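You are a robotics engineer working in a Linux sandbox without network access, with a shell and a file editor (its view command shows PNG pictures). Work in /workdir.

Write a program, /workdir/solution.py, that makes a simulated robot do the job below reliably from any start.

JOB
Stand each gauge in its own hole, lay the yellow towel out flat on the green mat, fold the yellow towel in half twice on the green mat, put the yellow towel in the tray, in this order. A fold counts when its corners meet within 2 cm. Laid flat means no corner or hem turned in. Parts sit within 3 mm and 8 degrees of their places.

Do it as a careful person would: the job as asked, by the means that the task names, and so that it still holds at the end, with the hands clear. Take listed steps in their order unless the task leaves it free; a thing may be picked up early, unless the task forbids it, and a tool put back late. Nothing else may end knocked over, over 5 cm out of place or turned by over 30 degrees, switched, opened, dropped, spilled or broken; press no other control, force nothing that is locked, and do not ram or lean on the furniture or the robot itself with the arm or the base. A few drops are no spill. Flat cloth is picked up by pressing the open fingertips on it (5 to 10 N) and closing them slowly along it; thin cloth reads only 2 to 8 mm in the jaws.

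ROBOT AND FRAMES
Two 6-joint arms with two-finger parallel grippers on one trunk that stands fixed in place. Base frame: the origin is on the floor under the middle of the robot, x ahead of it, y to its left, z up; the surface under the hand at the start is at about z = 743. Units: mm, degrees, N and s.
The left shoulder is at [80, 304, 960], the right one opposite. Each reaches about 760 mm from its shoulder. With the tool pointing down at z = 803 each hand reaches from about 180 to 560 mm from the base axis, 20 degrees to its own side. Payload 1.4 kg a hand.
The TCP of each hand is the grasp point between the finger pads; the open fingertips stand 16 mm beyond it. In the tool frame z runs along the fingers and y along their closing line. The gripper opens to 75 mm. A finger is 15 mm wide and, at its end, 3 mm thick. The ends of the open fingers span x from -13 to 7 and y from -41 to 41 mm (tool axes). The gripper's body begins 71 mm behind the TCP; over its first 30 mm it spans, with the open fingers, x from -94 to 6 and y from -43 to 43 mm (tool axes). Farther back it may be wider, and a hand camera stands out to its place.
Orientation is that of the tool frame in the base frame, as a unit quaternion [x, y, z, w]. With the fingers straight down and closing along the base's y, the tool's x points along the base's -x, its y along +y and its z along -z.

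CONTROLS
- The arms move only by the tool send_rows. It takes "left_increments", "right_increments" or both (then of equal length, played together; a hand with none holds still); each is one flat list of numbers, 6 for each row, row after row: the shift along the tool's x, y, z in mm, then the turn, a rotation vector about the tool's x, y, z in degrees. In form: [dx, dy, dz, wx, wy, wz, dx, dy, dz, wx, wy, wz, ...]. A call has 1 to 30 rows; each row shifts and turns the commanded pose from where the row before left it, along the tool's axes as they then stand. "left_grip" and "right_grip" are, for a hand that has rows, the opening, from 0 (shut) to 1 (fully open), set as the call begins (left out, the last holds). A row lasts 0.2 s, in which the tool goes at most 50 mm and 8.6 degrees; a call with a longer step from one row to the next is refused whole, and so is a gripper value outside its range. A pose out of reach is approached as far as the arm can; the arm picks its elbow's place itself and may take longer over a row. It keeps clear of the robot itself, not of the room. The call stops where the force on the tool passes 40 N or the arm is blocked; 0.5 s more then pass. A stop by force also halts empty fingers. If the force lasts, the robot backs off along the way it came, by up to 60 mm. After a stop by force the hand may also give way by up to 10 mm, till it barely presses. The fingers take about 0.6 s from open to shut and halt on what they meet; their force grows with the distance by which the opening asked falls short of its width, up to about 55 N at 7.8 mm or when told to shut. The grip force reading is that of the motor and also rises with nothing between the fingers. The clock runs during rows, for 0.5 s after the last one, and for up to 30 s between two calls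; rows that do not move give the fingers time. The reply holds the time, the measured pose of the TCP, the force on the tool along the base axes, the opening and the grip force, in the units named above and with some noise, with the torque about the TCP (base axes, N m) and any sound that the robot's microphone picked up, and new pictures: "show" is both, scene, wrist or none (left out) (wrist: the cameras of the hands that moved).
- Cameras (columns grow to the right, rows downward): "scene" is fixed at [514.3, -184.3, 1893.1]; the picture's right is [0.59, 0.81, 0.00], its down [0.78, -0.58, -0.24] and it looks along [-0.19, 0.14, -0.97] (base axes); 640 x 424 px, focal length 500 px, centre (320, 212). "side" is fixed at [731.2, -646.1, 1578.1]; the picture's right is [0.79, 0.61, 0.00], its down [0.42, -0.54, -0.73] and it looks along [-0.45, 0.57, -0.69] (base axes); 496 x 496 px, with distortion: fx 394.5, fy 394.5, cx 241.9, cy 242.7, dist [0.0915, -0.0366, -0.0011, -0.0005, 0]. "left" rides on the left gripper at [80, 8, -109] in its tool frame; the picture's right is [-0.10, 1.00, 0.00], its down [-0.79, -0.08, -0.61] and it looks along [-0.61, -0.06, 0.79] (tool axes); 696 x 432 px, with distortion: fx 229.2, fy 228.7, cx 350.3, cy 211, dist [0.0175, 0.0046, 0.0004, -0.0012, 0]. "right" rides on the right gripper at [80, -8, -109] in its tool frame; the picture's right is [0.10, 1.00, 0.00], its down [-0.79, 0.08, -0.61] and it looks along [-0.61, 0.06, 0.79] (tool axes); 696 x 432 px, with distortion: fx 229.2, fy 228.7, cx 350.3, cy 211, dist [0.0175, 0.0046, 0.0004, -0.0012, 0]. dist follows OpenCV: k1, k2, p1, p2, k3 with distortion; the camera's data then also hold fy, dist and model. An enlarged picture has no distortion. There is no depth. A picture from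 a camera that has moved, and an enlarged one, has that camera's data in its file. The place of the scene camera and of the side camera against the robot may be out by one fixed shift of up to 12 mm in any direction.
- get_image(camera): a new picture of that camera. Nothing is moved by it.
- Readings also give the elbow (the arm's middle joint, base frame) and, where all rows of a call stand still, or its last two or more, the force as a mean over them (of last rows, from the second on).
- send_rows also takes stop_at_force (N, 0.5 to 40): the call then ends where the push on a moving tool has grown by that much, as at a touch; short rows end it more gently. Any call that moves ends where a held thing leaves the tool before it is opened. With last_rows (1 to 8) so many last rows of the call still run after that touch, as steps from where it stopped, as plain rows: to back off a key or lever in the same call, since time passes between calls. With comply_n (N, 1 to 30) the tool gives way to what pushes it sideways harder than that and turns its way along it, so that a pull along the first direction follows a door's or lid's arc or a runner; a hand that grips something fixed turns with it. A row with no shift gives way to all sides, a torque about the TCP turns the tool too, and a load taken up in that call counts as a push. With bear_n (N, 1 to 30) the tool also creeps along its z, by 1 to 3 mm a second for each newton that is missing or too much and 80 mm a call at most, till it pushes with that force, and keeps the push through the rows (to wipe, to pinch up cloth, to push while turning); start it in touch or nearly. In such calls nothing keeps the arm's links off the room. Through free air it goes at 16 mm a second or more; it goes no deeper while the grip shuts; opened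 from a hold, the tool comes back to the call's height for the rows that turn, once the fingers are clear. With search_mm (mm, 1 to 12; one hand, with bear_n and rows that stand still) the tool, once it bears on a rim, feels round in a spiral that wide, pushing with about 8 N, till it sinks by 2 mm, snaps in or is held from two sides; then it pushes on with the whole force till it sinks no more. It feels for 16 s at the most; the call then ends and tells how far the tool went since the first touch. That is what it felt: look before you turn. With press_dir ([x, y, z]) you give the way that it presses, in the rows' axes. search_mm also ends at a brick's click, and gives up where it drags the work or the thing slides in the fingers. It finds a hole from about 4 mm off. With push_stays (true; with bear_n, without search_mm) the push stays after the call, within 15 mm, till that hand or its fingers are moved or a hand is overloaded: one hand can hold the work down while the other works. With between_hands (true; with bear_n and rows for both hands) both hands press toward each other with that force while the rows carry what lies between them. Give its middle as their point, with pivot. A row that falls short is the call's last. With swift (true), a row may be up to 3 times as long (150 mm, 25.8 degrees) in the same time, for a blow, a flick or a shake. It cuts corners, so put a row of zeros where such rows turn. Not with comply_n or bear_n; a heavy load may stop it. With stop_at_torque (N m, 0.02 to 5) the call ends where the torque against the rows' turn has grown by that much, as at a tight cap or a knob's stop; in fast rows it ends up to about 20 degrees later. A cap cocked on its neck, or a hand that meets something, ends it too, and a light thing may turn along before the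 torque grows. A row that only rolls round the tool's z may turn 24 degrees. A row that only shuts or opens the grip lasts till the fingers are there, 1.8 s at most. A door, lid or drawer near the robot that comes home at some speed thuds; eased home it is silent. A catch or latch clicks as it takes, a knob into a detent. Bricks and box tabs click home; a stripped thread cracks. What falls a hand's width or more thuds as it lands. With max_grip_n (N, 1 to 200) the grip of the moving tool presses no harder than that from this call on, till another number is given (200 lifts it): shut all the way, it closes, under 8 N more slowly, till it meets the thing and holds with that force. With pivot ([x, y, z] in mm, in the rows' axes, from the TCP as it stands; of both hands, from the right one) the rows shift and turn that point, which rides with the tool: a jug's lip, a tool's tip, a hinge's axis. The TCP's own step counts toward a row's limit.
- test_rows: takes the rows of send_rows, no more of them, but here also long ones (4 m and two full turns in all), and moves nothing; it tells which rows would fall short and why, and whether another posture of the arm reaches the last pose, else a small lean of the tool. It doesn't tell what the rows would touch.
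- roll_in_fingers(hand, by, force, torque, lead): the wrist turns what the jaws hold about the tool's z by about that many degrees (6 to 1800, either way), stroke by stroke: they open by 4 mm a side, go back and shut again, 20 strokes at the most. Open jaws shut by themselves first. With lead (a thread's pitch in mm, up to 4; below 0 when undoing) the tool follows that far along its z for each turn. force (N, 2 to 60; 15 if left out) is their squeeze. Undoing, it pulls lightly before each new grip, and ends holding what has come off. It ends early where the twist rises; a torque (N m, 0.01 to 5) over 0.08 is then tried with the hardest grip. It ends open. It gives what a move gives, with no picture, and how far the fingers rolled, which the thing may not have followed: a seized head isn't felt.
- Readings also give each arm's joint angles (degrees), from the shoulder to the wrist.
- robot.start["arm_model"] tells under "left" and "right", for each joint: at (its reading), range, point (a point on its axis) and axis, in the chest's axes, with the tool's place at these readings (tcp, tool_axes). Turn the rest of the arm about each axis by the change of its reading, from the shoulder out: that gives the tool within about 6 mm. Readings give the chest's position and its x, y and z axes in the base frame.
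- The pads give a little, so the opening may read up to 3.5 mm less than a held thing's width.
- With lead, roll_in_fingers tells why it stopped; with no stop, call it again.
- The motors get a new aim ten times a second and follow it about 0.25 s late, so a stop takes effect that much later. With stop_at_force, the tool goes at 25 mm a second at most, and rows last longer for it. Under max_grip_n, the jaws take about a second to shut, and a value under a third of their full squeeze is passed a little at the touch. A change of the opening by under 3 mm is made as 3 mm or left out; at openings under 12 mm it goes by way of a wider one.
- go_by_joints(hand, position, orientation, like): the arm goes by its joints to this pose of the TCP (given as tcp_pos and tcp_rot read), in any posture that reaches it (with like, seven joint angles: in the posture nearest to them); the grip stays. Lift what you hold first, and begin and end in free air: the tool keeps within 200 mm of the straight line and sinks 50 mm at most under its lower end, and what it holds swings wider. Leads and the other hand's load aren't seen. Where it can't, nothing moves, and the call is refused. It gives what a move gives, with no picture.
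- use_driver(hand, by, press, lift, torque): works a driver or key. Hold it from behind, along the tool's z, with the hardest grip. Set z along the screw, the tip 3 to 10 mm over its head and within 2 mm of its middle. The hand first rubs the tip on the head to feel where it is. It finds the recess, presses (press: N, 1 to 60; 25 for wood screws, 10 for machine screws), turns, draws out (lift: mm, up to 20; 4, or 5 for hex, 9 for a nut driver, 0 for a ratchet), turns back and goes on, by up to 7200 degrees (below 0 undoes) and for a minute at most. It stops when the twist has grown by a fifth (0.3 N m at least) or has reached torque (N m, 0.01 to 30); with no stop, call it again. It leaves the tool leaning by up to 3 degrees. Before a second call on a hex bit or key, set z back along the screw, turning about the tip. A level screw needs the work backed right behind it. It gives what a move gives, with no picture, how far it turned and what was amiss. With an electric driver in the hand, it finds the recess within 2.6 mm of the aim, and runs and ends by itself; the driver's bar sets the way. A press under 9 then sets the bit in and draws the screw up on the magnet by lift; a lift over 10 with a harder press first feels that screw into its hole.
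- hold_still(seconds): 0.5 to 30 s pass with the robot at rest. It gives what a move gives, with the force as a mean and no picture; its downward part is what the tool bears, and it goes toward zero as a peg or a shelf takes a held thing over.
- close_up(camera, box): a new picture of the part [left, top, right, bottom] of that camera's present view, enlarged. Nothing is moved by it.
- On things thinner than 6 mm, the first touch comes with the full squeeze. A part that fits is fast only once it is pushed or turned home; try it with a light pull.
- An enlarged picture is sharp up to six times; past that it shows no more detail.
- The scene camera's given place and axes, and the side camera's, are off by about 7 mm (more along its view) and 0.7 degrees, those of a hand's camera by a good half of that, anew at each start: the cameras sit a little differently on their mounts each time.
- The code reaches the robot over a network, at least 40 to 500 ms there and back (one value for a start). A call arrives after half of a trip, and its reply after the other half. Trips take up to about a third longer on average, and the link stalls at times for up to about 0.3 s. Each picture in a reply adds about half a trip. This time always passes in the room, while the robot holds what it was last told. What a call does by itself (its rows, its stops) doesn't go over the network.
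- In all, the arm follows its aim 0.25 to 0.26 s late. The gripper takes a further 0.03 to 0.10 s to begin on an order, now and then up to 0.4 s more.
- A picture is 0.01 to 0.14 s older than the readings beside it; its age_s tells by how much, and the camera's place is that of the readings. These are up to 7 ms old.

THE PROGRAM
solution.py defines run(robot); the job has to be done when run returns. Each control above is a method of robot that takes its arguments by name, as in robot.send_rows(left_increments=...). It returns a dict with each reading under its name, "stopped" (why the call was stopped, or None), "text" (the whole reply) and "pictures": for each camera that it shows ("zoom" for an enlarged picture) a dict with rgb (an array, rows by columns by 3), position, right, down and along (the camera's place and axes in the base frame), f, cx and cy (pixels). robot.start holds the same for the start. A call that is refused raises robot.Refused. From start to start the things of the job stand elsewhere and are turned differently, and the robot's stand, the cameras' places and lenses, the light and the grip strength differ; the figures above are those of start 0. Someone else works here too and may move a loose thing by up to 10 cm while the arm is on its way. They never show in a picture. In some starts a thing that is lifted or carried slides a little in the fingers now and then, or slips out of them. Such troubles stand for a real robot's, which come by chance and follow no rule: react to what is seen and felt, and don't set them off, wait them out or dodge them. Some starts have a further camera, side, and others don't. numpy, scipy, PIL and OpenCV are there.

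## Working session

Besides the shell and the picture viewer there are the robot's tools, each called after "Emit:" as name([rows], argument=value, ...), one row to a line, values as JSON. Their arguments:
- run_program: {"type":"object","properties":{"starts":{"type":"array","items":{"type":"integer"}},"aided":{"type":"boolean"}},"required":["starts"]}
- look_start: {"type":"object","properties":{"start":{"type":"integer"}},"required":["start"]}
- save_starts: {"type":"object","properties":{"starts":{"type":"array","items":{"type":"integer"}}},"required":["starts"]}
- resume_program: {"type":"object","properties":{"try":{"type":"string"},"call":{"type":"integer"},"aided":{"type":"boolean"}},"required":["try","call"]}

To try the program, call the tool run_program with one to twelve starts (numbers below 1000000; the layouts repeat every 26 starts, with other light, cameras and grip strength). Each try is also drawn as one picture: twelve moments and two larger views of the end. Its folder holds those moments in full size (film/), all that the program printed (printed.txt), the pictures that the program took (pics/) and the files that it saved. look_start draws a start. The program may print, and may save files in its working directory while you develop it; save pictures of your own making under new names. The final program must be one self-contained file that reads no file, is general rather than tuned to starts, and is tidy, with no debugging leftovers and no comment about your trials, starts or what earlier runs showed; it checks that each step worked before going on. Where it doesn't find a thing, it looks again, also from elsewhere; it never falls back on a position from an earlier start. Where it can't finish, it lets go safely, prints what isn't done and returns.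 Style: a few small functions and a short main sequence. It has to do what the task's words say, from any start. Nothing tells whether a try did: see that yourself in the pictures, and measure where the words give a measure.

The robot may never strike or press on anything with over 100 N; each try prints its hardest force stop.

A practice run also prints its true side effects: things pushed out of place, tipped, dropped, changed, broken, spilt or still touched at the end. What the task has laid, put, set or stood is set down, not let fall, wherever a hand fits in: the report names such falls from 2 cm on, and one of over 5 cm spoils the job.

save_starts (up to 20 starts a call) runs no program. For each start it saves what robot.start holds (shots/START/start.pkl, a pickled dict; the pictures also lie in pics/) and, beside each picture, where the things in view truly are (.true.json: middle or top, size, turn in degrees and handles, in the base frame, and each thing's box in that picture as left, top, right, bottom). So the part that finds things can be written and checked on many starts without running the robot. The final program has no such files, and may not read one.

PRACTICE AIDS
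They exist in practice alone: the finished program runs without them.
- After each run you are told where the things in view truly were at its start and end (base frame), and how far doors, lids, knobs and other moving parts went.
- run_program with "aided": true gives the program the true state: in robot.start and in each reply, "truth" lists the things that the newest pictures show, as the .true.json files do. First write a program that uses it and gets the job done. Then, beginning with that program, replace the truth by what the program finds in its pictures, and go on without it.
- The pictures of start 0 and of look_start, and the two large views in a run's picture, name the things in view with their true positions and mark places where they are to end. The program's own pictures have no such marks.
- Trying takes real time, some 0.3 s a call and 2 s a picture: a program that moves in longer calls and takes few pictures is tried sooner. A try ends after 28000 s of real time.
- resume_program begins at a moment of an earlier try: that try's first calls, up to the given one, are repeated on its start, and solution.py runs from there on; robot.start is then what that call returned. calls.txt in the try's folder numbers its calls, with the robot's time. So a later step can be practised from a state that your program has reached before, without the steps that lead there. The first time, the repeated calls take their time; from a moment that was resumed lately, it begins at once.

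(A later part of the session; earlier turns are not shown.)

```bash
cd /workdir; cat src/i_fold.py; cat src/g_see.py
```

```text
# ---------------------------------------------------------------- folding, and the tray

HANG = (SHORT - OPENING) / 2  # how far the doubled towel hangs below the fingertips
ASKEW, OVERHANG = 17.0, 35.0  # of the doubled towel on the tray's rim: its angle, and how far its end stands in
FROM_HEMS = 66.0  # where that end is taken
TWO_LAYERS = 2.1  # the least that the jaws read on doubled cloth


def placed(place, x, y, up, lean_x=0.0, lean_y=0.0, yaw=0.0, tilt=0.0):
    """The pose with the fingertips at x, y of a place on the mat, and the hand leaning toward its x and its y."""
    return place @ frame((x, y, MAT_Z + up), rot(y=lean_x) @ rot(x=-lean_y)) @ tip_pose((0, 0, 0), yaw, tilt)


def drape(place, y, drag, lowest):
    """The course of fingertips that lower the hanging towel and trail it flat behind them, to end at this place."""
    start = HANG + drag
    course = (start, HANG + 50), (start, HANG + 25), (start - 18, HANG - 3), (HANG - 18, HANG - 20), (30, 36), (0, 11)
    return [(place, x, y, max(up, lowest), -25) for x, up in course]


def place_on_rim(rig, span):
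    """Where the middle between the hands has to be for the doubled towel to end on the tray's rim, with its hems
    outside: so they land on the flat, and are not turned under."""
    yaw = heading(rig.tray[:, 0]) + ASKEW
    x = max(280, rig.mat[0] - MAT_HALF + 25) + span * toward(yaw)[1] + 50 - rig.tray[0, 3]
    wall = apply(rig.tray, (np.clip(x, -40, 75), TRAY_HALF[1], 0))
    return flat(*wall[:2], yaw) @ flat(SHORT / 4 - HANG, span / 2 + 18 - OVERHANG, 0)


def fold_first(rig, towel):
    """Lifts the towel by the ends of its centre line, so that its halves hang together, and lays them on the mat.
    Then it rests their right end on the tray's rim, where a finger can get under both."""
    sheet = Sheet(towel, (SHORT, LONG))
    see_tray(rig)
    ends = {arm: arm.side * (towel.reach(sheet.middle, arm.side * sheet.axes[1]) - 18) for arm in rig.arms}
    span, centre = ends[rig.left] - ends[rig.right], flat(*sheet.middle, sheet.yaw)
    on_mat, on_rim = centre @ flat(345 - sheet.middle[0], 0, 0), place_on_rim(rig, span)
    routes = {}
    for arm, y in ends.items():
        taut = y + 2 * arm.side
        course = [(centre, 0, y, 0), (centre, 0, taut, 15), (centre, 0, taut, SHORT / 2 + 10, -25),
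                  *drape(on_mat, taut, 45, 0), (on_mat, 40, taut, HANG + 40, -25),
                  *drape(on_rim, arm.side * (span / 2 + 1), 60, (TRAY_RIM - MAT_Z + 9) * (arm is rig.right))]
        options = {(tilt, yaw): (arm, [placed(*step, yaw=yaw, tilt=tilt) for step in course])
                   for tilt in range(0, 60, 5) for yaw in (-90, 90)}
        routes[arm] = options[easiest(rig, options)][1]
    pinch(rig, towel, {arm: route[0] for arm, route in routes.items()})
    for part in (slice(1, 4), slice(4, 9), slice(9, 11), slice(11, None)):
        rig.move({arm: route[part] for arm, route in routes.items()}, 70, rest=4)
        if part.start == 4: rig.look('scene'); OUT(' on mat', MEET(), [a.width for a in rig.arms])  #D
    rig.grip(dict.fromkeys(rig.arms, 24), 2)
    rig.move({arm: [carried(arm.pose, -on_rim[:2, 0], *step) for step in ((42, 0, -12), (47, 60, -12))]
              for arm in rig.arms}, 60, rest=0)


def glide(rig, arm, goal):
    """Moves the fingertips to the goal, though they rub on the mat."""
    lag = np.zeros(3)
    for _ in range(3):
        rig.move({arm: [shifted(goal, lag)]}, 40, pressing=True, rest=1)
        left = level((apply(goal, TIP) - tip(arm))[:2], 0)
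        if np.linalg.norm(left) < 4:
            break
        lag = lag + left + 0.5 * UP
    OUT('  glide', left, lag, tip(arm)[2] - apply(goal, TIP)[2])  #D


def scoop_route(edge, course, opening, lean, tilt):
    """The poses that bring the right hand's lower finger in under an edge, along a course of (ahead, up)."""
    return [placed(edge, 0, y, up + tilt / 10, 0, -lean, tilt=tilt) @ frame((0, opening / 2 + 3, 0)) for y, up in course]


def scoop(rig, towel, route, opening, ahead=np.zeros(3)):
    """Follows such a route, and shuts the jaws while they go on ahead."""
    arm = rig.right
    hover(rig, towel, {arm: route[0]}, opening)
    rig.move({arm: route[:-1]}, 40, rest=1)
    glide(rig, arm, route[-1])
    rig.move({arm: [shifted(route[-1], ahead)]}, 20, pressing=True, grips={arm: 0}, max_grip_n=SQUEEZE, rest=7)
    shut_on_cloth(rig, [arm], 2)
    MARK(' clamped', rig)  #D


def see_corner(rig, guess):
    """The pose of the doubled towel's left corner on its open side, as the right hand's camera sees it."""
    view = rig.look("right", apply(guess, rectangle((70, 100), CLOTH_Z) - (0, 30, 0)))
    mask = towel_mask(view.rgb)
    KEEP('corner', view)  #D
    towel = None if mask is None else Towel("right", view, mask)
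    for corner in sorted(towel.corners, key=lambda corner: dist(corner.at, guess[:2, 3])) if towel else ():
        along = fit_line(np.roll(towel.rim, -corner.index, axis=0)[-90:-20])[1]
        at = corner.at + (view.eye[:2] - corner.at) * 6 / (view.eye[2] - CLOTH_Z)
        if dist(at, guess[:2, 3]) < 70 and along @ guess[:2, 1] > 0.94:
            OUT(' corner', at - guess[:2, 3], heading(along) - 90, 'true', TRUE_AT(flat(*at, heading(along) - 90)))  #D
            return flat(*at, heading(along) - 90)
    raise Failed("the towel's corner was not found")


def flap_route(rig, corner, depth, tilt):
    """The poses that carry the end, held this deep, over to that corner and draw the fingers off it."""
    def route(lean, aside):
        course = (-300, 150, -0.5), (-208, 150, 0), (-165, 125, 0.4), (-100, 55, 0.75), (-depth - 30, 25, 1), (-depth, 10, 1)
        poses = [placed(corner, -FROM_HEMS - P['dx'], y, up, -max(share, 0) * aside, share * lean, tilt=tilt) for y, up, share in course]
        return poses + [poses[-1] @ frame((0, -8, -back)) for back in (0, depth + 20)]

    options = {(lean, aside): (rig.right, route(lean, aside)) for lean in range(50, 5, -5) for aside in (0, 15)}
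    return options[easiest(rig, options)][1]


def fold_second(rig, towel):
    """Takes the doubled towel's end off the rim, draws it toward the tray, and carries it over onto the other end."""
    arm, tray, sheet = rig.right, see_tray(rig), Sheet(towel, (SHORT / 2, LONG))
    out, way = sheet.axes
    inner = sheet.middle - 100 * way
    wall = crossing((inner + (towel.reach(inner, out) - FROM_HEMS) * out, way), (apply(tray, (0, TRAY_HALF[1], 0))[:2], tray[:2, 0]))
    length, edge = towel.reach(wall + 20 * way, way) + 20, flat(*wall, sheet.yaw)
    OUT('SCOOP', 'seen', towel.reach(wall + 20 * way, -way) - 20, 'length', length)  #D
    course = (-70, 22), (-62, 8), (-30, 8), (-19, 15)
    options = {tilt: (arm, scoop_route(edge, course, 60, 45, tilt)) for tilt in range(0, 50, 5)}
    tilt = easiest(rig, options)
    scoop(rig, None, options[tilt][1], 60)
    corner, depth = edge @ flat(FROM_HEMS, min(max(295, rig.mat[1] - wall[1] - 30), length), 0), LONG - length - 18 - P['dy']
    rig.move({arm: [shifted(arm.pose, 15 * UP)] + flap_route(rig, corner, depth, tilt)[:2]}, 100)
    route = flap_route(rig, see_corner(rig, corner), depth, tilt)
    rig.move({arm: route[2:6]}, 70)
    MARK(' laid', rig)  #D
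    held = arm.width
    rig.move({arm: route[6:7]}, 60, grips={arm: held + 13}, rest=3)
    rig.move({arm: route[7:] + [above(arm, route[-1], MAT_Z + 100)]}, 60, rest=0)
    if held < TWO_LAYERS:
        raise Failed("a layer slipped out of the jaws")


def put_in_tray(rig, towel):
    """Takes the folded towel by its last fold, and draws it over the rim and across the tray."""
    def route(tilt, x):
        course = (235, 46, 45), (110, 40, 40), (60, 30, 25), (26, 13, 0), (30, 15, 0), (24, 45, 0), (18, 90, 0)
        across = [placed(tray, x, short - TRAY_HALF[1], up, 0, -lean, tilt=tilt) for short, up, lean in course]
        under = scoop_route(edge, ((-12, 6), (-10, 1), (P['depth'], 0.5)), 36, 50, tilt)
        return arm, under + [placed(edge, 0, 10, 30, 0, -50, tilt=tilt)] + across

    arm, tray, sheet = rig.right, see_tray(rig), Sheet(towel, (SHORT / 2, LONG / 2))
    middle, way = sheet.middle + P['xoff'] * sheet.axes[0], sheet.axes[1]
    edge = flat(*(middle - towel.reach(middle, -way) * way), sheet.yaw)
    x = np.clip(apply(inv(tray), edge[:3, 3])[0], -40, 40)
    options = {(tilt, x): route(tilt, x) for tilt in range(0, 65, 5)}
    poses = options[easiest(rig, options)][1]
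    scoop(rig, towel, poses[:3], 36, level(P['ahead'] * way, 0))
    rig.move({arm: poses[3:8]}, 60)
    MARK(' in', rig, heading(tray[:, 0])); side_look(rig, tray[:2, 3], 20, 110)  #D
    rig.move({arm: poses[8:9]}, 60, grips={arm: arm.width + 13}, rest=3)
    rig.move({arm: poses[9:]}, 60, rest=0)


def oversize(towel, size):
    """By how much the outline is wider and longer than the folded towel should be, each measured near both ends."""
    sheet, half = Sheet(towel, size), np.divide(size, 2)
    over = [[towel.width(sheet.middle + side * (half[1 - k] - 22) * sheet.axes[1 - k], sheet.axes[k]) - size[k]
             for side in (-1, 1)] for k in (0, 1)]
    OUT('FOLDED', size, np.array(over).ravel(), int(sheet.yaw)); MARK(' truly', None, sheet.yaw if size[0] < size[1] else sheet.yaw - 90 * np.sign(sheet.yaw))  #D
    return np.array(over)


def is_halved(rig, towel):
    """Where the doubled towel rises to the rim, it looks shorter than it is."""
    wider, longer = oversize(towel, (SHORT / 2, LONG))
    return np.abs(wider).max() < 10 and np.abs(longer + 7).max() < 16


def is_quartered(rig, towel):
    return np.abs(oversize(towel, (SHORT / 2, LONG / 2))).max() < 8


def is_in_tray(rig, towel):
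    inside = apply(inv(see_tray(rig)), level(towel.rim, 0))[:, :2]
    OUT('END', inside.min(0), inside.max(0))  #D
    return oversize(towel, (SHORT / 2, LONG / 2)).max() < 15 and (np.abs(inside) < TRAY_HALF + 15).all()


def lay_fold_and_stow(rig, done):
    """Does the towel's steps in their order, and goes back to laying it flat when one of them has not held."""
    spreader, steps = Spreader(), (fold_first, fold_second, put_in_tray)
    checks = (lambda rig, towel: spreader.is_flat(rig, towel), is_halved, is_quartered, is_in_tray)
    stage = 0
    stage = P.get('stage', 0); t0 = NOW['reply']['time']  #D
    for _ in range(TOWEL_ROUNDS):
        try:
            towel = see_towel(rig)
            if towel.open > 0.9: SHEET(Sheet(towel, (SHORT, LONG)))  #D
            if not checks[stage](rig, towel):
                if stage and P.get('once') or NOW['reply']['time'] > t0 + P.get('limit', 1e9): return  #D
                stage, spreader = 0, Spreader(folded=True) if stage else spreader
                done[1:] = []
                spreader.work(rig, towel)
                continue
            done[1 + stage:] = [JOB[1 + stage]]
            OUT('DONE', done[-1])  #D
            if stage == len(steps):
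                return
            steps[stage](rig, towel)
            stage += 1
        except Failed as trouble:
            OUT('TROUBLE', str(trouble)[:80])  #D
            if stage and P.get('once'): return  #D
            put_down(rig)
    raise Failed("the towel would not take its shape")


JOB = ("stand the gauges", "FLAT", "fold 1", "fold 2", "tray")


# ---------------------------------------------------------------- seeing the towel and the tray

LONG, SHORT, CLOTH_Z = 396.0, 276.0, MAT_Z + 1
TRAY_HALF, TRAY_FLOOR, TRAY_RIM = np.array([133.5, 103.5]), 744.0, 770.0


def normal(v):
    return np.stack([-v[..., 1], v[..., 0]], -1)


def cross(a, b):
    return (normal(a) * b).sum(-1)


def angle_between(a, b):
    return np.degrees(np.arctan2(cross(a, b), (a * b).sum(-1)))


def level(points, z):
    return np.concatenate([points, np.full(np.shape(points)[:-1] + (1,), z)], -1)


def fit_line(points):
    """A point of the line that best fits the points, its direction from the first to the last, and their scatter."""
    middle = points.mean(0)
    along = np.linalg.svd(points - middle, full_matrices=False)[2][0]
    return middle, along * np.sign(along @ (points[-1] - points[0]) + 1e-9), cross(along, points - middle).std()


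def crossing(a, b):
    return a[0] + a[1] * cross(b[0] - a[0], b[1]) / (cross(a[1], b[1]) + 1e-9)


def towel_mask(rgb):
    colours = Colours(rgb)
    warm = cv2.morphologyEx(np.uint8(colours.warmth > 0.1), cv2.MORPH_CLOSE, np.ones((7, 7), np.uint8))
    parts = blobs(warm & (colours.warmth > 0.02) & ~colours.red, 30)
    best = max(parts, key=lambda part: colours.yellow[part].sum(), default=None)
    return best if best is not None and colours.yellow[best].mean() > 0.3 else None


class Corner:
    """A corner of the towel's outline, and how much it looks like one of the towel's own that lies flat."""

    def __init__(self, towel, index):
        self.index, rim = index, np.roll(towel.rim, -index, axis=0)
        lines = fit_line(rim[4:32]), fit_line(rim[-4:-32:-1])
        sides = [line[1] for line in lines]
        blunt = dist(crossing(*lines), rim[np.arange(-6, 7)]).min()
        self.at, self.inward = crossing(*lines) if blunt < 3 else rim[0], unit(sum(sides))
        near = [self.at + a * sides[0] + b * sides[1] for a in range(5, 50, 3) for b in range(5, 55 - a, 3)]
        shade, slope = towel.shading(np.array(near))
        flaws = abs(angle_between(*sides) - 90), blunt, max(line[2] for line in lines), shade.std(), slope.max()
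        self.worth = 4 - np.minimum(np.multiply(flaws, (0.1, 0.5, 1.5, 10, 25)), 3).sum()


class Towel:
    """The towel's outline on the mat, anticlockwise in steps of a millimetre, with its shading and its corners."""

    def __init__(self, camera, view, mask):
        self.camera, self.view, rim = camera, view, view.on_level(outline(mask), CLOTH_Z)[:, :2]
        rim = ndimage.gaussian_filter1d(rim, 1.5, axis=0, mode="wrap")
        area = cross(rim, np.roll(rim, -1, axis=0)).sum() / 2
        rim = rim[::int(np.sign(area))]
        length = np.r_[0, np.cumsum(dist(rim[1:], rim[:-1]))]
        self.rim = np.c_[[np.interp(np.arange(length[-1]), length, part) for part in rim.T]].T
        self.open = abs(area) / (LONG * SHORT)
        self.middle = view.on_level(np.argwhere(mask).mean(0)[::-1], CLOTH_Z)[0, :2]
        scale = view.f / dist(view.eye, level(self.middle, CLOTH_Z))
        self.shade = np.log(cv2.GaussianBlur(view.rgb[..., 0].astype(np.float32), (0, 0), 1.3 * scale) + 10)
        self.slope = np.hypot(*np.gradient(self.shade)) * scale
        bend = self.bend(14)
        peaks = np.flatnonzero((bend > 40) & (bend == ndimage.maximum_filter1d(bend, 31, mode="wrap")))
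        self.corners = [Corner(self, index) for index in peaks]

    def bend(self, reach):
        return angle_between(self.rim - np.roll(self.rim, reach, axis=0), np.roll(self.rim, -reach, axis=0) - self.rim)

    def shading(self, points):
        pixels = self.view.pixels(level(points, CLOTH_Z))
        return sample(self.shade, pixels), sample(self.slope, pixels)

    def edge(self, a, b):
        """The length of the outline from one corner on to another, and its sharpest bend between them."""
        length = (b.index - a.index) % len(self.rim)
        return length, np.abs(np.roll(self.bend(10), -a.index)[18:max(length - 18, 19)]).max()

    def reach(self, p, way):
        """How far it is that way from a point within the outline to the outline."""
        ahead, aside = (self.rim - p) @ way, cross(way, self.rim - p)
        met = ahead[(ahead > 0) & (np.abs(aside) < 8)]
        return np.median(met) if len(met) else 0.0

    def width(self, p, way):
        return self.reach(p, way) + self.reach(p, -way)

    def has_moved(self, rig):
        """Whether cloth now shows outside the outline. The arms may hide some of it."""
        view = rig.look(self.camera, level(self.rim, CLOTH_Z), 30)
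        before = np.zeros(view.rgb.shape[:2], np.uint8)
        cv2.fillPoly(before, [np.int32(view.pixels(level(self.rim, CLOTH_Z)))], 1)
        scale = view.f / dist(view.eye, level(self.middle, CLOTH_Z))
        outside = ndimage.distance_transform_edt(before == 0) > 5 * scale
        return (Colours(view.rgb).yellow & outside).sum() > 300 * scale ** 2


class Sheet:
    """The rectangle of a given size that best fits the towel's outline, and how far the outline falls short of it."""

    def __init__(self, towel, size):
        def outside(x):
            return (np.abs(apply(inv(flat(*x)), level(towel.rim[::3], 0))[:, :2]) - half).max(1)

        half, signs = np.divide(size, 2), np.array([(-1, -1), (1, -1), (1, 1), (-1, 1)])
        middle, sides, angle = cv2.minAreaRect(towel.rim.astype(np.float32))
        angle = (angle + 90 * ((sides[0] > sides[1]) != (size[0] > size[1])) + 90) % 180 - 90
        x = robust_fit(lambda x: outside(x) * np.where(outside(x) > 0, 2, 1), np.r_[middle, angle], (10, 4))
        self.middle, self.yaw, self.off, self.axes = x[:2], x[2], outside(x), rot(z=x[2])[:2, :2].T
        self.corners, self.outward = self.middle + signs * half @ self.axes, unit(signs @ self.axes)
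        ends = (towel.rim @ self.outward.T).argmax(0)
        self.tips = towel.rim[ends]
        self.short = ((self.corners - self.tips) * self.outward).sum(1)
        rims = [np.roll(towel.rim, -end, axis=0) for end in ends]
        self.blunt = np.array([dist(crossing(fit_line(rim[22:70]), fit_line(rim[-22:-70:-1])), rim).min() for rim in rims])


def see_towel(rig):
    """Parks the arms and looks at the towel."""
    rig.swing({arm: parked(arm) for arm in rig.arms})
    table = rectangle((MAT_HALF + 100, MAT_HALF + 260), MAT_Z) + np.r_[rig.mat[0], rig.mat[1] - 100, 0]
    for camera in list(rig.fixed) * 2:
        view = rig.look(camera, table)
        mask = towel_mask(view.rgb)
        if mask is not None:
            view = rig.look(camera, view.on_level(outline(mask), CLOTH_Z))
            mask = towel_mask(view.rgb)
        if mask is not None:
            towel = Towel(camera, view, mask)
            KEEP('towel', view); TRUE_TOWEL(towel)  #D
            return towel
    raise Failed("the towel was not found")


def find_tray(rig, view):
    """The likeliest pose of the tray, after the share of its rim that shows there as a thin bright line."""
    around, half, step = rig.mat[:2] + (-60, -400), 340, 2
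    plan = view.from_above(np.log(Colours(view.rgb, 0.5).light + 10), around, half, TRAY_RIM, step)
    soft = cv2.GaussianBlur(plan, (0, 0), 1)
    ridge = np.clip((soft - cv2.morphologyEx(soft, cv2.MORPH_OPEN, np.ones((7, 7)))) / 0.1, 0, 1)
    options = []
    for yaw in range(-40, 41, 2):
        rim = np.zeros((181, 181), np.float32)
        cv2.polylines(rim, [np.int32(apply(flat(0, 0, yaw), rectangle(TRAY_HALF, 0))[:, :2] / step + 90.5)], True, 1)
        _, share, _, at = cv2.minMaxLoc(cv2.filter2D(ridge, -1, rim / rim.sum(), borderType=cv2.BORDER_CONSTANT))
        options.append((share, flat(*(around - half + np.multiply(at, step)), yaw)))
    return max(options, key=first)


def see_tray(rig):
    """Looks for the tray with one camera after another. If the arm hides it, its last pose is kept."""
    for camera in list(rig.fixed) + ["right"]:
        view = rig.look(camera)
        share, tray = find_tray(rig, view)
        KEEP('tray', view); OUT('tray', camera, share, tray[:2, 3], heading(tray[:, 0]), TRUE_TRAY(tray))  #D
        if share > 0.35:
            rig.tray = tray
            break
    if rig.tray is None:
        raise Failed("the tray was not found")
    return rig.tray


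def first(option):
    return option[0]
```

```bash
cd /workdir; cat src/a_core.py; cat src/c_plan.py; cat src/z32.py
```

```text
from itertools import permutations, product

import cv2
import numpy as np
from scipy import ndimage
from scipy.optimize import least_squares, linear_sum_assignment
from scipy.spatial.transform import Rotation

TABLE_Z, MAT_Z, MAT_HALF = 740.0, 743.0, 260.0
UP = np.array([0.0, 0.0, 1.0])


class Failed(Exception):
    """A step could not be done."""


# ---------------------------------------------------------------- geometry

def rot(x=0.0, y=0.0, z=0.0):
    return cv2.Rodrigues(np.radians([x, y, z]).astype(float))[0]


def rotvec(R):
    """Rotation vector in degrees, exact for tiny turns too."""
    v = np.array([R[2, 1] - R[1, 2], R[0, 2] - R[2, 0], R[1, 0] - R[0, 1]]) / 2
    if np.trace(R) > 2.99:
        return np.degrees(v * (1 + v @ v / 6))
    return np.degrees(cv2.Rodrigues(R)[0].ravel())


def frame(p=(0, 0, 0), R=None):
    T = np.eye(4)
    T[:3, 3] = p
    T[:3, :3] = np.eye(3) if R is None else R
    return T


def twist(x):
    return frame(x[:3], rot(*x[3:6]))


def flat(x, y, yaw, z=0.0):
    return frame((x, y, z), rot(z=yaw))


def inv(T):
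    return frame(-T[:3, :3].T @ T[:3, 3], T[:3, :3].T)


def apply(T, points):
    return np.asarray(points, float) @ T[:3, :3].T + T[:3, 3]


def shifted(T, by):
    return frame(T[:3, 3] + by, T[:3, :3])


def blend(A, B, t):
    turn = rot(*(t * rotvec(A[:3, :3].T @ B[:3, :3])))
    return frame(A[:3, 3] + t * (B[:3, 3] - A[:3, 3]), A[:3, :3] @ turn)


def unit(v):
    return v / (np.linalg.norm(v, axis=-1, keepdims=True) + 1e-12)


def dist(a, b):
    return np.linalg.norm(np.subtract(a, b), axis=-1)


def heading(v):
    return np.degrees(np.arctan2(v[1], v[0]))


def toward(angle):
    return np.array([np.cos(np.radians(angle)), np.sin(np.radians(angle))])


def wrap(angle):
    return (angle + 180) % 360 - 180


def tool(p, yaw=0.0, tilt=0.0):
    """Tool pose with level jaws, the fingers leaning by tilt from straight down toward yaw."""
    return frame(p, rot(z=yaw) @ rot(y=-tilt) @ np.diag([-1.0, 1.0, -1.0]))


# ---------------------------------------------------------------- cameras

class View:
    """A picture with the pose of its camera."""

    def __init__(self, pic):
        self.rgb = pic["rgb"]
        u, _, vt = np.linalg.svd(np.array([pic["right"], pic["down"], pic["along"]]).T)
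        self.pose = self.read = frame(pic["position"], u @ vt)
        self.f = pic["f"]
        self.K = np.array([[self.f, 0, pic["cx"]], [0, pic.get("fy", self.f), pic["cy"]], [0, 0, 1.0]])
        self.dist = np.array(pic.get("dist", np.zeros(5)), float)

    @property
    def eye(self):
        return self.pose[:3, 3]

    def pixels(self, points, pose=None):
        p = apply(inv(self.pose if pose is None else pose), points)
        x, y = p[..., 0] / np.maximum(p[..., 2], 1), p[..., 1] / np.maximum(p[..., 2], 1)
        k1, k2, p1, p2, k3 = self.dist
        r = np.minimum(x * x + y * y, 6.0)
        g = 1 + r * (k1 + r * (k2 + r * k3))
        u, v = x * g + 2 * p1 * x * y + p2 * (r + 2 * x * x), y * g + p1 * (r + 2 * y * y) + 2 * p2 * x * y
        return np.stack([self.f * u + self.K[0, 2] - 0.5, self.K[1, 1] * v + self.K[1, 2] - 0.5], -1)

    def rays(self, pixels):
        """Unit rays in the camera's own axes."""
        n = cv2.undistortPoints(np.asarray(pixels, float).reshape(-1, 1, 2) + 0.5, self.K, self.dist).reshape(-1, 2)
        return unit(np.c_[n, np.ones(len(n))])

    def on_level(self, pixels, z):
        d = self.rays(pixels) @ self.pose[:3, :3].T
        return self.eye + d * ((z - self.eye[2]) / np.minimum(d[:, 2], -1e-3))[:, None]

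    def shows(self, pixels, margin=0):
        size = np.array(self.rgb.shape[1::-1])
        return ((pixels >= margin) & (pixels <= size - 1 - margin)).all(-1)

    def from_above(self, image, centre, half, z, step):
        """The image laid onto a level plane: columns along x, rows along y."""
        g = np.arange(-half, half, step)
        x, y = np.meshgrid(g + centre[0], g + centre[1])
        m = self.pixels(np.dstack([x, y, np.full_like(x, z)])).astype(np.float32)
        return cv2.remap(image, m[..., 0], m[..., 1], cv2.INTER_LINEAR)


def sample(image, pixels):
    return ndimage.map_coordinates(image, [pixels[..., 1], pixels[..., 0]], order=1, mode="nearest")


class Colours:
    """Masks of the things' colours in a picture."""

    def __init__(self, rgb, blur=0.8):
        r, g, b = cv2.GaussianBlur(rgb.astype(np.float32), (0, 0), blur).transpose(2, 0, 1)
        self.light = (r + g + b) / 3
        total = r + g + b + 15
        self.greenness, self.warmth = (g - (r + b) / 2) / total, (r - b) / total
        self.redness, self.yellowness = (r - g) / total, (g - b) / total
        self.green = (self.greenness > 0.04) & (self.redness < -0.04)
        self.red = (self.redness > 0.22) & (self.yellowness < 0.08)
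        self.yellow = (self.yellowness > 0.15) & (self.redness > 0)
        self.oak = (self.warmth > 0.06) & (self.yellowness > 0.015) & (self.redness > 0) & ~self.red & ~self.yellow


def blobs(mask, least):
    """The connected parts of a mask, the largest first."""
    _, labels, stats, _ = cv2.connectedComponentsWithStats(mask.astype(np.uint8))
    order = 1 + np.argsort(-stats[1:, cv2.CC_STAT_AREA])
    return [labels == i for i in order if stats[i, cv2.CC_STAT_AREA] >= least]


def outline(mask):
    contours, _ = cv2.findContours(mask.astype(np.uint8), cv2.RETR_EXTERNAL, cv2.CHAIN_APPROX_NONE)
    return max(contours, key=cv2.contourArea)[:, 0].astype(float)


def find_edges(field, pixels, normals, reach):
    """Where the field falls most steeply along each normal: the pixels, and by how much it falls."""
    s = np.arange(-reach - 1, reach + 1.01, 0.25)
    values = sample(field, pixels[:, None] + s[:, None] * normals[:, None])
    fall = values[:, :-8] - values[:, 8:]
    near = np.abs(np.arange(fall.shape[1]) - fall.argmax(1)[:, None]) < 7
    weight = np.clip(fall - 0.6 * fall.max(1, keepdims=True), 0, None) * near
    return pixels + normals * (weight @ s[4:-4] / (weight.sum(1) + 1e-9))[:, None], fall.max(1)


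# ---------------------------------------------------------------- arms

SHOULDER_OUT, UPPER_ARM, FOREARM, WRIST_DROP, ELBOW_STRAIGHT = 20.0, 264.0, 252.3, 74.0, 13.76
WRIST_IN_TOOL = np.array([-44.0, 0.0, -166.3])
JOINT_LOW = np.array([-140.0, -80.0, 29.0, -86.0, -86.0, -116.0])
JOINT_HIGH = np.array([140.0, 115.0, 170.0, 86.0, 86.0, 116.0])
PLAY = np.array([0.165, 0, 0, 0, 0, 0])  # degrees by which a joint trails its motor
SOFTNESS = np.array([0.72, 0.72, 0.72, 5.7, 5.7, 5.7])  # degrees for each N m
BEAM = (flat(50, 0, 0), (112, 432), 0, 885)
# Balls (x, y, z, radius) in the tool frame that cover the fingers, the gripper's body, the wrist and the camera.
HAND = np.array([(x, side * y, z, r) for side in (1, -1) for x, y, z, r in (
    (3, 14, 12, 5), (-9, 14, 12, 5), (-5, 16, -5, 11), (-10, 20, -35, 16), (-15, 30, -75, 22), (-65, 25, -90, 30))]
    + [(-44, 0, -130, 40), (-44, 0, -166, 45), (30, 4, -109, 10), (55, 6, -109, 8), (80, 8, -109, 17)], float)


def clearance(T, things, balls=HAND):
    """The least gap between the hand and the things, each an upright rounded box: (place, half size, radius, top)."""
    centres, gaps = apply(T, balls[:, :3]), []
    for place, half, radius, top in things:
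        out = np.linalg.norm(np.maximum(np.abs(apply(inv(place), centres)[:, :2]) - half, 0), axis=1) - radius
        gaps.append(np.hypot(np.maximum(out, 0), np.maximum(centres[:, 2] - top, 0)))
    return (np.array(gaps) - balls[:, 3]).min()


class Arm:
    """Kinematics of one arm. Its errors: six joint offsets, a shift of its base, and the seat of its camera."""

    def __init__(self, name, start):
        self.name = name
        self.side = 1 if name == "left" else -1
        points = np.add(start["arm_model"][name]["point"], start["chest position"])
        self.base = np.r_[points[0, :2], points[1, 2]]
        self.errors, self.command, self.held, self.load, self.sag = np.zeros(15), None, None, 0.0, np.zeros(6)
        self.usual, self.lately, self.run, self.q = np.zeros((2, 6)), np.zeros((2, 6)), np.zeros(6), np.zeros(6)
        self.read(start)
        self.mount = inv(self.forward(self.motors)) @ View(start["pictures"][name]).read

    def read(self, reply):
        turn = Rotation.from_quat(reply[self.name + "_tcp_rot"]).as_matrix()
        self.follow(frame(reply[self.name + "_tcp_pos"], turn))
        self.width, self.angles = reply[self.name + "_width"], list(reply[self.name + "_joint angles"])

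    def follow(self, T):
        """Takes in the tool's pose as the motors tell it."""
        self.motors = self.solve(T)
        self.q = np.clip(self.q, self.motors - PLAY, self.motors + PLAY)

    def forward(self, q):
        a, b, c = np.radians([q[1], q[1] + q[2] - ELBOW_STRAIGHT, q[1] + q[2] + q[3] - 180])
        out = SHOULDER_OUT + UPPER_ARM * np.sin(a) + FOREARM * np.sin(b) - WRIST_DROP * np.sin(c)
        up = UPPER_ARM * np.cos(a) + FOREARM * np.cos(b) - WRIST_DROP * np.cos(c)
        R = rot(z=q[0]) @ rot(y=np.degrees(c)) @ rot(x=q[4]) @ rot(z=q[5]) @ np.diag([-1.0, 1.0, -1.0])
        return frame(self.base + np.r_[out * toward(q[0]), up] - R @ WRIST_IN_TOOL, R)

    def solve(self, T):
        wrist = apply(T, WRIST_IN_TOOL) - self.base
        M = rot(z=-heading(wrist)) @ T[:3, :3] @ np.diag([-1.0, 1.0, -1.0])
        pitch = np.arctan2(M[0, 2], M[2, 2])
        out = np.hypot(*wrist[:2]) - SHOULDER_OUT + WRIST_DROP * np.sin(pitch)
        up = wrist[2] + WRIST_DROP * np.cos(pitch)
        cosine = (out ** 2 + up ** 2 - UPPER_ARM ** 2 - FOREARM ** 2) / (2 * UPPER_ARM * FOREARM)
        bend = np.arccos(np.clip(cosine, -1, 1))
        lift = np.arctan2(out, up) - np.arctan2(FOREARM * np.sin(bend), UPPER_ARM + FOREARM * np.cos(bend))
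        q = np.degrees([0, lift, bend, pitch - lift - bend, -np.arcsin(np.clip(M[1, 2], -1, 1)),
                        np.arctan2(M[1, 0], M[1, 1])])
        return q + [heading(wrist), 0, ELBOW_STRAIGHT - 100 * max(cosine - 1, 0), 180 - ELBOW_STRAIGHT, 0, 0]

    def true_pose(self, q, errors):
        return shifted(self.forward(q + errors[:6]), errors[6:9])

    def true_camera(self, q, errors):
        return self.true_pose(q, errors) @ self.mount @ twist(errors[9:])

    @property
    def pose(self):
        return self.true_pose(self.q, self.errors)

    @property
    def at(self):
        return self.pose[:3, 3]

    def joints(self, T):
        return self.solve(shifted(T, -self.errors[6:9])) - self.errors[:6]

    def margin(self, *poses):
        """Degrees left to the nearest joint limit."""
        q = np.array([self.joints(T) for T in poses])
        return min((q - JOINT_LOW).min(), (JOINT_HIGH - q).min())

    def upright(self, p, yaw, least=0):
        """The pose at p with the least tilt that the arm takes with ease."""
        poses = [tool(p, yaw, tilt) for tilt in range(least, 95, 5)]
        return max(poses, key=lambda T: min(self.margin(T), 4))

    def bearing(self, p):
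        return heading(np.subtract(p[:2], self.base[:2]))

    def lead(self, q, way):
        """Degrees by which each joint's aim has to lie ahead of it to move it that way (1 or -1)."""
        out = dist(apply(self.forward(q), WRIST_IN_TOOL)[:2], self.base[:2]) / 500
        friction = np.array([0.42, 0.1 + 1.8 * out, 0.95, 1.25, 1.15, 0.8])
        return way * (friction + PLAY) - [0, 0.25, 0.2, 0.15, 0, 0] + np.where(way > 0, *(self.usual + self.lately))

    def aims(self, path):
        """Joint aims that make the joints follow the path in spite of their friction and the load."""
        aims, last, lead = [self.command], self.q, np.clip(self.command - self.sag - self.q, -4, 4)
        for q in np.clip(path, JOINT_LOW, JOINT_HIGH):
            way, share = np.where(q > last, 1, -1), np.minimum(np.abs(q - last) / 0.1, 1)
            self.lately = self.lately * np.exp(-np.abs(q - last) / 3)
            self.run = np.where(way * self.run > 0, self.run, self.run * (1 - share)) + q - last
            lead = lead + share * (self.lead(q, way) - lead)
            levers = np.degrees([self.forward(q + turn)[2, 3] - self.forward(q)[2, 3] for turn in np.eye(6)]) / 1000
            self.sag = SOFTNESS * levers * self.load
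            aims.append(q + lead + self.sag)
            last = q
        self.command, self.q = aims[-1], last - self.run
        return aims

    def learn(self, before):
        """After a free move, the joints that moved show how much lead they take."""
        way = np.where(self.run > 0, 1, -1)
        more = np.clip(self.command - self.sag - self.q - self.lead(self.q, way), -0.8, 0.8)
        sure = ((np.abs(self.q - before) > 0.15) | (more * way > 0)) & (np.abs(self.run) > 0.1)
        sure = np.array([way > 0, way < 0]) & sure
        self.lately = self.lately + sure * more
        lasting = 0.15 * sure * self.lately
        self.usual, self.lately = self.usual + lasting, self.lately - lasting


def steps_between(A, B, mm, degrees):
    return max(dist(A[:3, 3], B[:3, 3]) / mm, np.linalg.norm(rotvec(A[:3, :3].T @ B[:3, :3])) / degrees)


def eased(path):
    """The path from its second point on, slowing down at the end."""
    return path[1:-1] + [path[-1] + share * (path[-2] - path[-1]) for share in (0.4, 0.1, 0)]


def row(A, B):
    step = inv(A) @ B
    return [float(v) for v in np.r_[step[:3, 3], rotvec(step[:3, :3])]]


class Rig:
    """The robot: two arms, their cameras and the fixed cameras."""

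    def __init__(self, robot):
        self.robot = robot
        self.left, self.right = self.arms = [Arm(name, robot.start) for name in ("left", "right")]
        self.plain = {name: View(pic) for name, pic in robot.start["pictures"].items()}
        self.fixed = {name: view.read for name, view in self.plain.items() if name in ("scene", "side")}
        self.mat, self.tray, self.block = None, None, None

    def call(self, control, **arguments):
        reply = getattr(self.robot, control)(**arguments)
        for arm in self.arms:
            arm.read(reply)
        return reply

    def camera(self, name):
        arm = self.left if name == "left" else self.right
        return self.fixed[name] if name in self.fixed else arm.true_camera(arm.q, arm.errors)

    def look(self, camera, around=None, margin=8):
        """A picture; with points given, enlarged to the part that shows them."""
        if around is None:
            view = View(self.robot.get_image(camera=camera)["pictures"][camera])
        else:
            pixels = self.plain[camera].pixels(around, self.camera(camera))
            size = np.array(self.plain[camera].rgb.shape[1::-1])
            middle = np.clip((pixels.min(0) + pixels.max(0)) / 2, 0, size)
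            half = np.maximum((pixels.max(0) - pixels.min(0)) / 2 + margin, size / 12)
            box = np.r_[np.maximum(middle - half, 0), np.minimum(middle + half, size)]
            view = View(self.robot.close_up(camera=camera, box=[int(v) for v in box])["pictures"]["zoom"])
        for arm in self.arms:
            if arm.name == camera:
                arm.follow(view.read @ inv(arm.mount))
                view.q = arm.q
        view.pose = self.camera(camera)
        return view

    def take_command(self, arm):
        """Aims the arm at where it stands, so that the pose which the rows start from is known."""
        T, arm.command = arm.forward(arm.q + arm.sag), arm.q + arm.sag
        try:
            self.call("go_by_joints", hand=arm.name, position=T[:3, 3].tolist(), like=arm.angles,
                      orientation=Rotation.from_matrix(T[:3, :3]).as_quat().tolist())
        except self.robot.Refused as e:
            DEBUG('refused', e)

    def play(self, paths, grips=None, rest=2, pressing=False, **options):
        """Runs joint paths of equal length, one point a row."""
        for arm in paths:
            if arm.command is None:
                self.take_command(arm)
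        if rest:
            paths = {arm: eased([arm.q] + path) for arm, path in paths.items()}
        before = {arm: arm.q for arm in paths}
        aims = {arm: arm.aims(path) for arm, path in paths.items()}
        rows = {arm: [] for arm in paths}
        for k in range(len(next(iter(paths.values())))):
            ends = {arm: (arm.forward(q[k]), arm.forward(q[k + 1])) for arm, q in aims.items()}
            n = 1 + int(max(steps_between(A, B, 49, 8.4) for A, B in ends.values()))
            for arm, (A, B) in ends.items():
                rows[arm] += [row(blend(A, B, i / n), blend(A, B, (i + 1) / n)) for i in range(n)]
        for arm in paths:
            rows[arm] += [[0.0] * 6] * rest
        for arm, width in (grips or {}).items():
            options[arm.name + "_grip"] = float(np.clip(width / 75, 0, 1))
        for k in range(0, len(next(iter(rows.values()))), 30):
            part = {arm.name + "_increments": sum(r[k:k + 30], []) for arm, r in rows.items()}
            stopped = self.call("send_rows", **part, **options)["stopped"]
            if stopped:
                for arm in paths:
                    arm.command = None
                raise Failed(stopped)
        for arm, path in paths.items():
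            DEBUG_MOVE(arm, paths[arm], rest, pressing)
        off = {arm: np.abs(arm.q - np.clip(path[-1], JOINT_LOW, JOINT_HIGH)).max() for arm, path in paths.items()}
        if max(off.values()) > 15:
            DEBUG('held back', off.values())
            for arm in paths:
                arm.command = None
            raise Failed("an arm was held back")
        for arm in paths if rest and not pressing else ():
            if off[arm] < 2.5:
                arm.learn(before[arm])
            else:
                OUT('astray', arm.name, paths[arm][-1], arm.q - paths[arm][-1])
                arm.command = None

    def move(self, routes, speed=200.0, wiggle=0.0, **options):
        """Takes each hand straight from pose to pose of its route, all in step, swaying sideways by wiggle mm."""
        paths, last = {arm: [] for arm in routes}, {arm: arm.pose for arm in routes}
        for k in range(len(next(iter(routes.values())))):
            n = 1 + int(max(steps_between(last[arm], r[k], speed / 5, speed / 28) for arm, r in routes.items()))
            for arm, route in routes.items():
                paths[arm] += [arm.joints(blend(last[arm], route[k], (i + 1) / n)) for i in range(n)]
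                last[arm] = route[k]
        for arm, path in paths.items():
            for k, q in enumerate(path[:-1]):
                q[0] += (-1) ** (k // 2) * np.degrees(wiggle / dist(arm.at[:2], arm.base[:2]))
        self.play(paths, **options)

    def swing(self, goals, degrees=7.0, **options):
        """Takes the hands to their goals by turning each joint evenly, without dipping or nearing the robot's beam."""
        turns = {arm: arm.joints(T) - arm.q for arm, T in goals.items()}
        shares = np.linspace(0, 1, 2 + int(np.abs(list(turns.values())).max() / degrees))[1:]
        paths = {arm: [] for arm in goals}
        for arm, goal in goals.items():
            gap = min(30, clearance(arm.pose, [BEAM]), clearance(goal, [BEAM]))
            for t in shares:
                T = arm.true_pose(arm.q + t * turns[arm], arm.errors)
                dip = (1 - t) * arm.at[2] + t * goal[2, 3] - T[2, 3]
                lifts = [shifted(T, (max(dip, 0) + lift) * UP) for lift in range(0, 100, 10)]
                paths[arm].append(arm.joints(next((T for T in lifts if clearance(T, [BEAM]) > gap - 1), lifts[-1])))
        self.play(paths, **options)

    def settle(self, goals, within=1.5, tries=3):
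        """Takes out what is left of the hands' errors after a move."""
        for _ in range(tries):
            off = {arm: [T] for arm, T in goals.items() if steps_between(arm.pose, T, within, within * 0.7) > 1}
            if off:
                self.move(off, 60, rest=1)

    def grip(self, widths, rows=4, **options):
        """Sets the jaws while the hands stand still."""
        still = {arm.name + "_increments": [0.0] * 6 * rows for arm in widths}
        grips = {arm.name + "_grip": float(np.clip(w / 75, 0, 1)) for arm, w in widths.items() if w is not None}
        reply = self.call("send_rows", **still, **grips, **options)
        for arm in widths if reply["stopped"] else ():
            arm.command, arm.load, arm.sag = None, 0.0, np.zeros(6)
        return reply


# ---------------------------------------------------------------- the block and the gauges

HOLES = {40: (-48, 25), 36: (2, 25), 32: (50, 25), 28: (-58, -24), 24: (-17, -24), 20: (22, -24), 16: (59, -24)}
BLOCK_HALF, BLOCK_TOP, HOLE_DEPTH = np.array([80.0, 53.0]), 770.0, 18.0
GAUGE_HEIGHT, STEEL_HEIGHT, HANDLE_RADIUS, GRIP_HEIGHT = 62.0, 23.0, 7.5, 52.0

RNG = np.random.default_rng()
def flip_poses(rig, point, lean):
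    x, y, z, span, turn = point
    out = {}
    for arm in rig.arms:
        way = unit(np.array([-1.0, arm.side]))
        opts = [carried(tip_pose((x, y + arm.side * span / 2, z), -turn * arm.side, tilt), way, 0, 0, lean) for tilt in range(0, 95, 5)]
        out[arm] = max(opts, key=lambda T: min(arm.margin(T), 7))
    return out

def turn_over(rig, towel, sheet):
    global BEYOND_HEM
    beyond, rel = RNG.choice([6, 13]), RNG.choice(['sweep', 'lean', 'air'])
    poses = {}
    for arm, k in ((rig.left, 2), (rig.right, 1)):
        options = [option for option in pinch_poses(rig, arm, sheet.tips[k] + (beyond - 6) * sheet.outward[k], -sheet.outward[k]) if option[2] == arm.side]
        if not options:
            return False
        poses[arm] = max(options, key=first)[1]
    OUT('TURN', int(beyond), str(rel), [TRUE_CORNER(T) for T in poses.values()], damage())
    pinch(rig, towel, poses)
    lift(rig, poses, 45, 80)
    points = lay_points(rig, stretch(rig, 1), -1)
    points = [(p[0] + 360 - points[-1][0],) + p[1:4] + (min(45 + 10 * k, 120),) for k, p in enumerate(points)]
    if rel == 'air': points = points[:-1] + [(points[-1][0] + 5,) + points[-1][1:2] + (MAT_Z + 45,) + points[-1][3:]]; points = [p[:2] + (max(p[2], MAT_Z + 45),) + p[3:] for p in points]
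    leans = np.linspace(0, 1, 11) ** 2 * (30 if rel == 'lean' else 0)
    route = [flip_poses(rig, p, l) for p, l in zip(points, leans)]
    rig.swing(route[0], degrees=6, pressing=True)
    rig.move({arm: [r[arm] for r in route[1:]] for arm in rig.arms}, 130, pressing=True)
    rig.look('scene'); OUT(' laid', [tip(a).astype(int).tolist() for a in rig.arms], [a.width for a in rig.arms], TC().astype(int).tolist(), [int(a.margin(route[-1][a])) for a in rig.arms], [int(clearance(route[-1][a], [BEAM])) for a in rig.arms])
    side_look(rig, np.array([points[-1][0] + 30, points[-1][1]]), 40, 190)
    rig.grip(dict.fromkeys(rig.arms, 22), 1)
    rig.move({arm: [carried(route[-1][arm], unit(np.array([-1.0, arm.side])), 40, up, back) for up, back in ((0, 0), (60, -leans[-1] / 2))] for arm in rig.arms}, 80, rest=0)
    NOW['flipped'] = (int(beyond), str(rel))
    return True

def oblique(rig, sheet):
    rig.swing({arm: arm.upright((sheet.middle[0] - 60, sheet.middle[1] + arm.side * 260, 900), -70 * arm.side) for arm in rig.arms}, grips=dict.fromkeys(rig.arms, 75))
    for arm, ks in ((rig.left, (0, 1)), (rig.right, (2, 3))):
        pts = np.vstack([level(sheet.corners[k] + d, z) for k in ks for d in ((-30, -40), (30, 40), (-30, 40), (30, -40)) for z in (744, 775)])
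        KEEP('oblique', arm.name, rig.look(arm.name, pts), sheet.corners, sheet.short, sheet.axes)

TOWEL_ROUNDS = 40
def main(robot):
    q = POP(); P.update(q); OUT(q)
    rig = RIG(robot); rig.block = truth_block(); rig.tray = None
    see_tray(rig)
    spreader = Spreader()
    for _ in range(TOWEL_ROUNDS):
        try:
            towel = see_towel(rig); sheet = Sheet(towel, (SHORT, LONG))
            if NOW.get('flipped'): OUT('FLIPPED', NOW.pop('flipped'), towel.open, damage(), sheet.short.astype(int), int(sheet.off.min()))
            if towel.open > 0.9: SHEET(sheet)
            if towel.open > 0.96 and abs(sheet.yaw) < 20 and sheet.short.max() < 22: oblique(rig, sheet)
            if NOW['reply']['time'] > 720: break
            if spreader.is_flat(rig, towel):
                OUT('FLAT', damage()); spreader.curable = 0
            spreader.turns = 0
            spreader.work(rig, towel)
        except Failed as trouble:
            OUT('TROUBLE', str(trouble)[:80])
            put_down(rig)
```

```bash
cd /workdir; cat seq.py; python3 seq.py 124 | cut -c1-900; grep -h "held back" runs/124_start*/printed.txt | head -20
```

```text
import sys,glob,re
for run in sorted(glob.glob('runs/%s_*'%sys.argv[1]),key=lambda r:int(r.split('start')[1])):
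    if len(sys.argv)>2 and run.split('start')[1] not in sys.argv[2].split(','): continue
    out=[]
    for l in open(run+'/out.txt'):
        m=re.match(r'\[(\d+) (\d+)s\] *(.*)',l)
        if not m: continue
        t=re.sub(r' +',' ',m.group(3)).replace(', ',',').replace('[ ','[')
        if t.startswith('PAIR'): out.append('P')
        elif t.startswith('ONE'): out.append('O')
        elif t.startswith('TURN'): out.append('T')
        elif t.startswith('WIPE'): out.append('W'+t.split()[1])
        elif t.startswith('IRON'): out.append('I'+t.split()[1])
        elif t.startswith('TROUBLE'): out.append('!'+t[8:22].replace(' ','_'))
        elif t.startswith('FLAT') or t.startswith('DONE'): out.append('*%s@%s*'%(t[:11].split('(')[0].strip(),m.group(2)))
        elif t.startswith('sheet'):
            g=re.search(r'short \[(.*?)\].*off (\S+).*true in \[(.*?)\] z \[(.*?)\]',t)
            if g:
                s,i,z=[list(map(int,g.group(k).split())) for k in (1,3,4)]
                out.append('('+' '.join('%d:%d/%d/z%d'%(k,s[k],i[k],z[k]) for k in range(4) if s[k]>9 or i[k]>12 or z[k]>9)+')')
    print(run.split('_')[1],' '.join(out))
start1 P P P (0:12/3/z16 1:11/18/z0) P !the_fingers_mi (0:14/4/z16 1:12/18/z0) P !the_fingers_mi (3:20/31/z0) P !stopped_in_row (1:9/14/z0 3:19/18/z0) P !stopped_in_row (1:7/13/z0 3:12/11/z0) P P (1:16/17/z0) T !the_fingers_mi (1:21/24/z0) T (0:22/30/z16 2:6/21/z17 3:-6/6/z13) W0 (0:20/23/z17 2:6/21/z17 3:-5/6/z13) T P P (1:19/22/z0) T
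start2 P P (2:17/17/z1 3:27/29/z0) P P (3:14/16/z0) T (0:9/14/z11 2:15/26/z10) W0 W2 W3 (1:11/11/z0 2:7/13/z11 3:12/13/z7) T P (1:13/15/z0 2:10/13/z0 3:11/12/z0) T (0:11/17/z11 2:11/18/z12 3:17/27/z9) W0 W2 W3 (2:6/14/z13) *FLAT@661* T (1:16/30/z4 3:15/16/z1) W1 W3 (1:12/26/z3 3:13/15/z0)
start3 P P P P (2:18/18/z19 3:16/21/z23) P P (0:22/26/z23 1:14/17/z15 2:30/43/z0) T P !the_fingers_mi P P (1:30/47/z0 2:10/12/z3 3:31/62/z10) T P P P (0:27/32/z19 2:48/71/z0 3:13/18/z20)
start4 P (2:48/73/z0 3:20/19/z0) P (0:14/38/z19 1:46/47/z0 3:15/16/z0) P !stopped_in_row P (0:23/42/z5 1:42/42/z8) P (0:11/25/z1 1:17/18/z8) T (0:13/19/z10 1:13/16/z15 2:10/10/z12) W0 W1 W2 !an_arm_was_hel (0:15/18/z2 1:12/14/z14 2:8/8/z12) T P (1:16/17/z8 2:14/13/z14 3:17/20/z11) T (0:15/21/z10 1:7/8/z11 2:14/13/z3 3:8/12/z10) W0 W2 (1:10/11/z12 2:12/10/z8 3:11/10/z0) T (0:8/16/z9 3:23/25/z15) W3 (0:6/13/z9 3:11/11/z2)
start5 P P (1:10/12/z0 3:9/22/z0) T (0:13/20/z12 2:12/15/z12 3:13/12/z0) W0 W2 W3 (2:11/12/z12) T P (1:14/15/z0 2:8/9/z13 3:22/22/z11) T P P (0:10/16/z12 2:17/17/z10) T (1:10/11/z0 3:19/19/z10) W1 W3 !an_arm_was_hel (1:14/17/z0 3:20/20/z10) T (0:15/24/z12 2:16/17/z10)
start6 P (2:13/14/z0) P !stopped_in_row (2:12/16/z2 3:10/15/z0) P (1:12/20/z0 3:14/16/z0) P (0:16/17/z7 1:41/45/z0 3:10/12/z0) P P (1:12/14/z0 3:13/13/z0) T (0:17/29/z13 2:8/15/z11) W0 (2:6/12/z11) *FLAT@468* T (0:8/8/z14 1:21/33/z1 3:23/23/z15) W1 !an_arm_was_hel (0:7/6/z11 1:24/25/z0 3:24/24/z15) T (0:18/29/z13 2:9/15/z11) W0 W2 (0:10/10/z4 2:6/12/z10)
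start7 P P P P !an_arm_was_hel (1:17/24/z0 2:15/27/z32 3:32/32/z0) T P (0:24/40/z9 1:6/8/z10 2:9/17/z19) T (1:20/38/z0 3:10/10/z0) W1 W3 (1:22/39/z0) T (0:33/52/z4 2:4/10/z14 3:14/32/z3) T (0:1/1/z12 1:27/44/z0) W1 (1:22/40/z0) W1 (1:22/41/z0) T (0:34/55/z11 3:11/13/z0) P !an_arm_was_hel (0:29/47/z7 1:7/9/z12)
start8 P P (1:13/12/z0 3:13/24/z0) P (1:13/16/z0 2:8/9/z11) T (0:13/20/z12 2:20/21/z20) W0 W2 W3 (2:18/19/z20) T !the_fingers_mi (2:24/26/z21) T (3:15/16/z0) W3 (0:7/10/z10) *FLAT@473* T (0:14/22/z10 2:12/12/z16) W0 W2 (2:16/16/z20) T () *FLAT@661* T P (0:10/14/z10 2:12/12/z0)
start9 P P P (0:11/10/z0 2:24/30/z20 3:-1/3/z15) T (1:13/15/z11 2:19/34/z0 3:20/23/z8) W0 W1 W2 W3 (1:16/19/z11 3:17/16/z0) T (0:22/21/z11 2:10/15/z14) W0 W2 (0:12/9/z0 2:9/13/z18 3:11/10/z0) W0 W2 W3 (2:8/12/z15)
start10 P P (0:14/25/z0 1:27/40/z6) P P !an_arm_was_hel (1:16/18/z0 3:18/29/z0) T (0:28/37/z19 2:21/34/z17) W0 W2 (1:12/14/z0 2:12/15/z19 3:12/10/z5) W1 W2 !stopped_in_row (1:18/20/z0 2:12/15/z19 3:12/10/z5) T (0:2/7/z12) *FLAT@503* T P (0:13/19/z15 2:29/31/z11 3:13/10/z7) T P !an_arm_was_hel (0:3/8/z11 1:17/18/z0 2:10/9/z8 3:17/15/z7) T
start11 O P P P (2:14/28/z0) T (0:9/19/z15 1:11/14/z0 3:22/40/z9) W0 W1 W3 (3:15/25/z14) W3 (3:10/11/z15) W3 (3:10/11/z12) P (0:0/4/z11 3:11/15/z17) T P P (0:10/13/z10 2:17/28/z0)
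start12 P P (3:6/13/z2) *FLAT@141* P (1:20/36/z0) T P (0:27/41/z16 2:20/27/z18) T (1:24/35/z0 3:24/26/z0) W1 W3 (1:26/44/z0 3:13/25/z0) P (1:16/17/z0 3:14/27/z0) P P (1:14/15/z0 3:15/27/z0) T (0:17/26/z14 2:23/35/z14 3:11/24/z0) W0 W2 W3 (0:8/9/z15 2:17/22/z13 3:10/10/z0)
[98 214s] held back dict_values([np.float64(24.295265952037884), np.float64(0.848065731330145)])
[325 689s] held back dict_values([np.float64(25.763592698139377), np.float64(0.8325779384482672)])
[194 386s] held back dict_values([np.float64(8.560176507656593), np.float64(23.495266159307093)])
[322 670s] held back dict_values([np.float64(8.309699111469214), np.float64(15.183414605481957)])
[247 570s] held back dict_values([np.float64(1.4559075602010907), np.float64(19.344698264209285)])
[108 225s] held back dict_values([np.float64(1.462645174663379), np.float64(21.424982315152736)])
[363 752s] held back dict_values([np.float64(0.7899108448592358), np.float64(24.990839080266873)])
```

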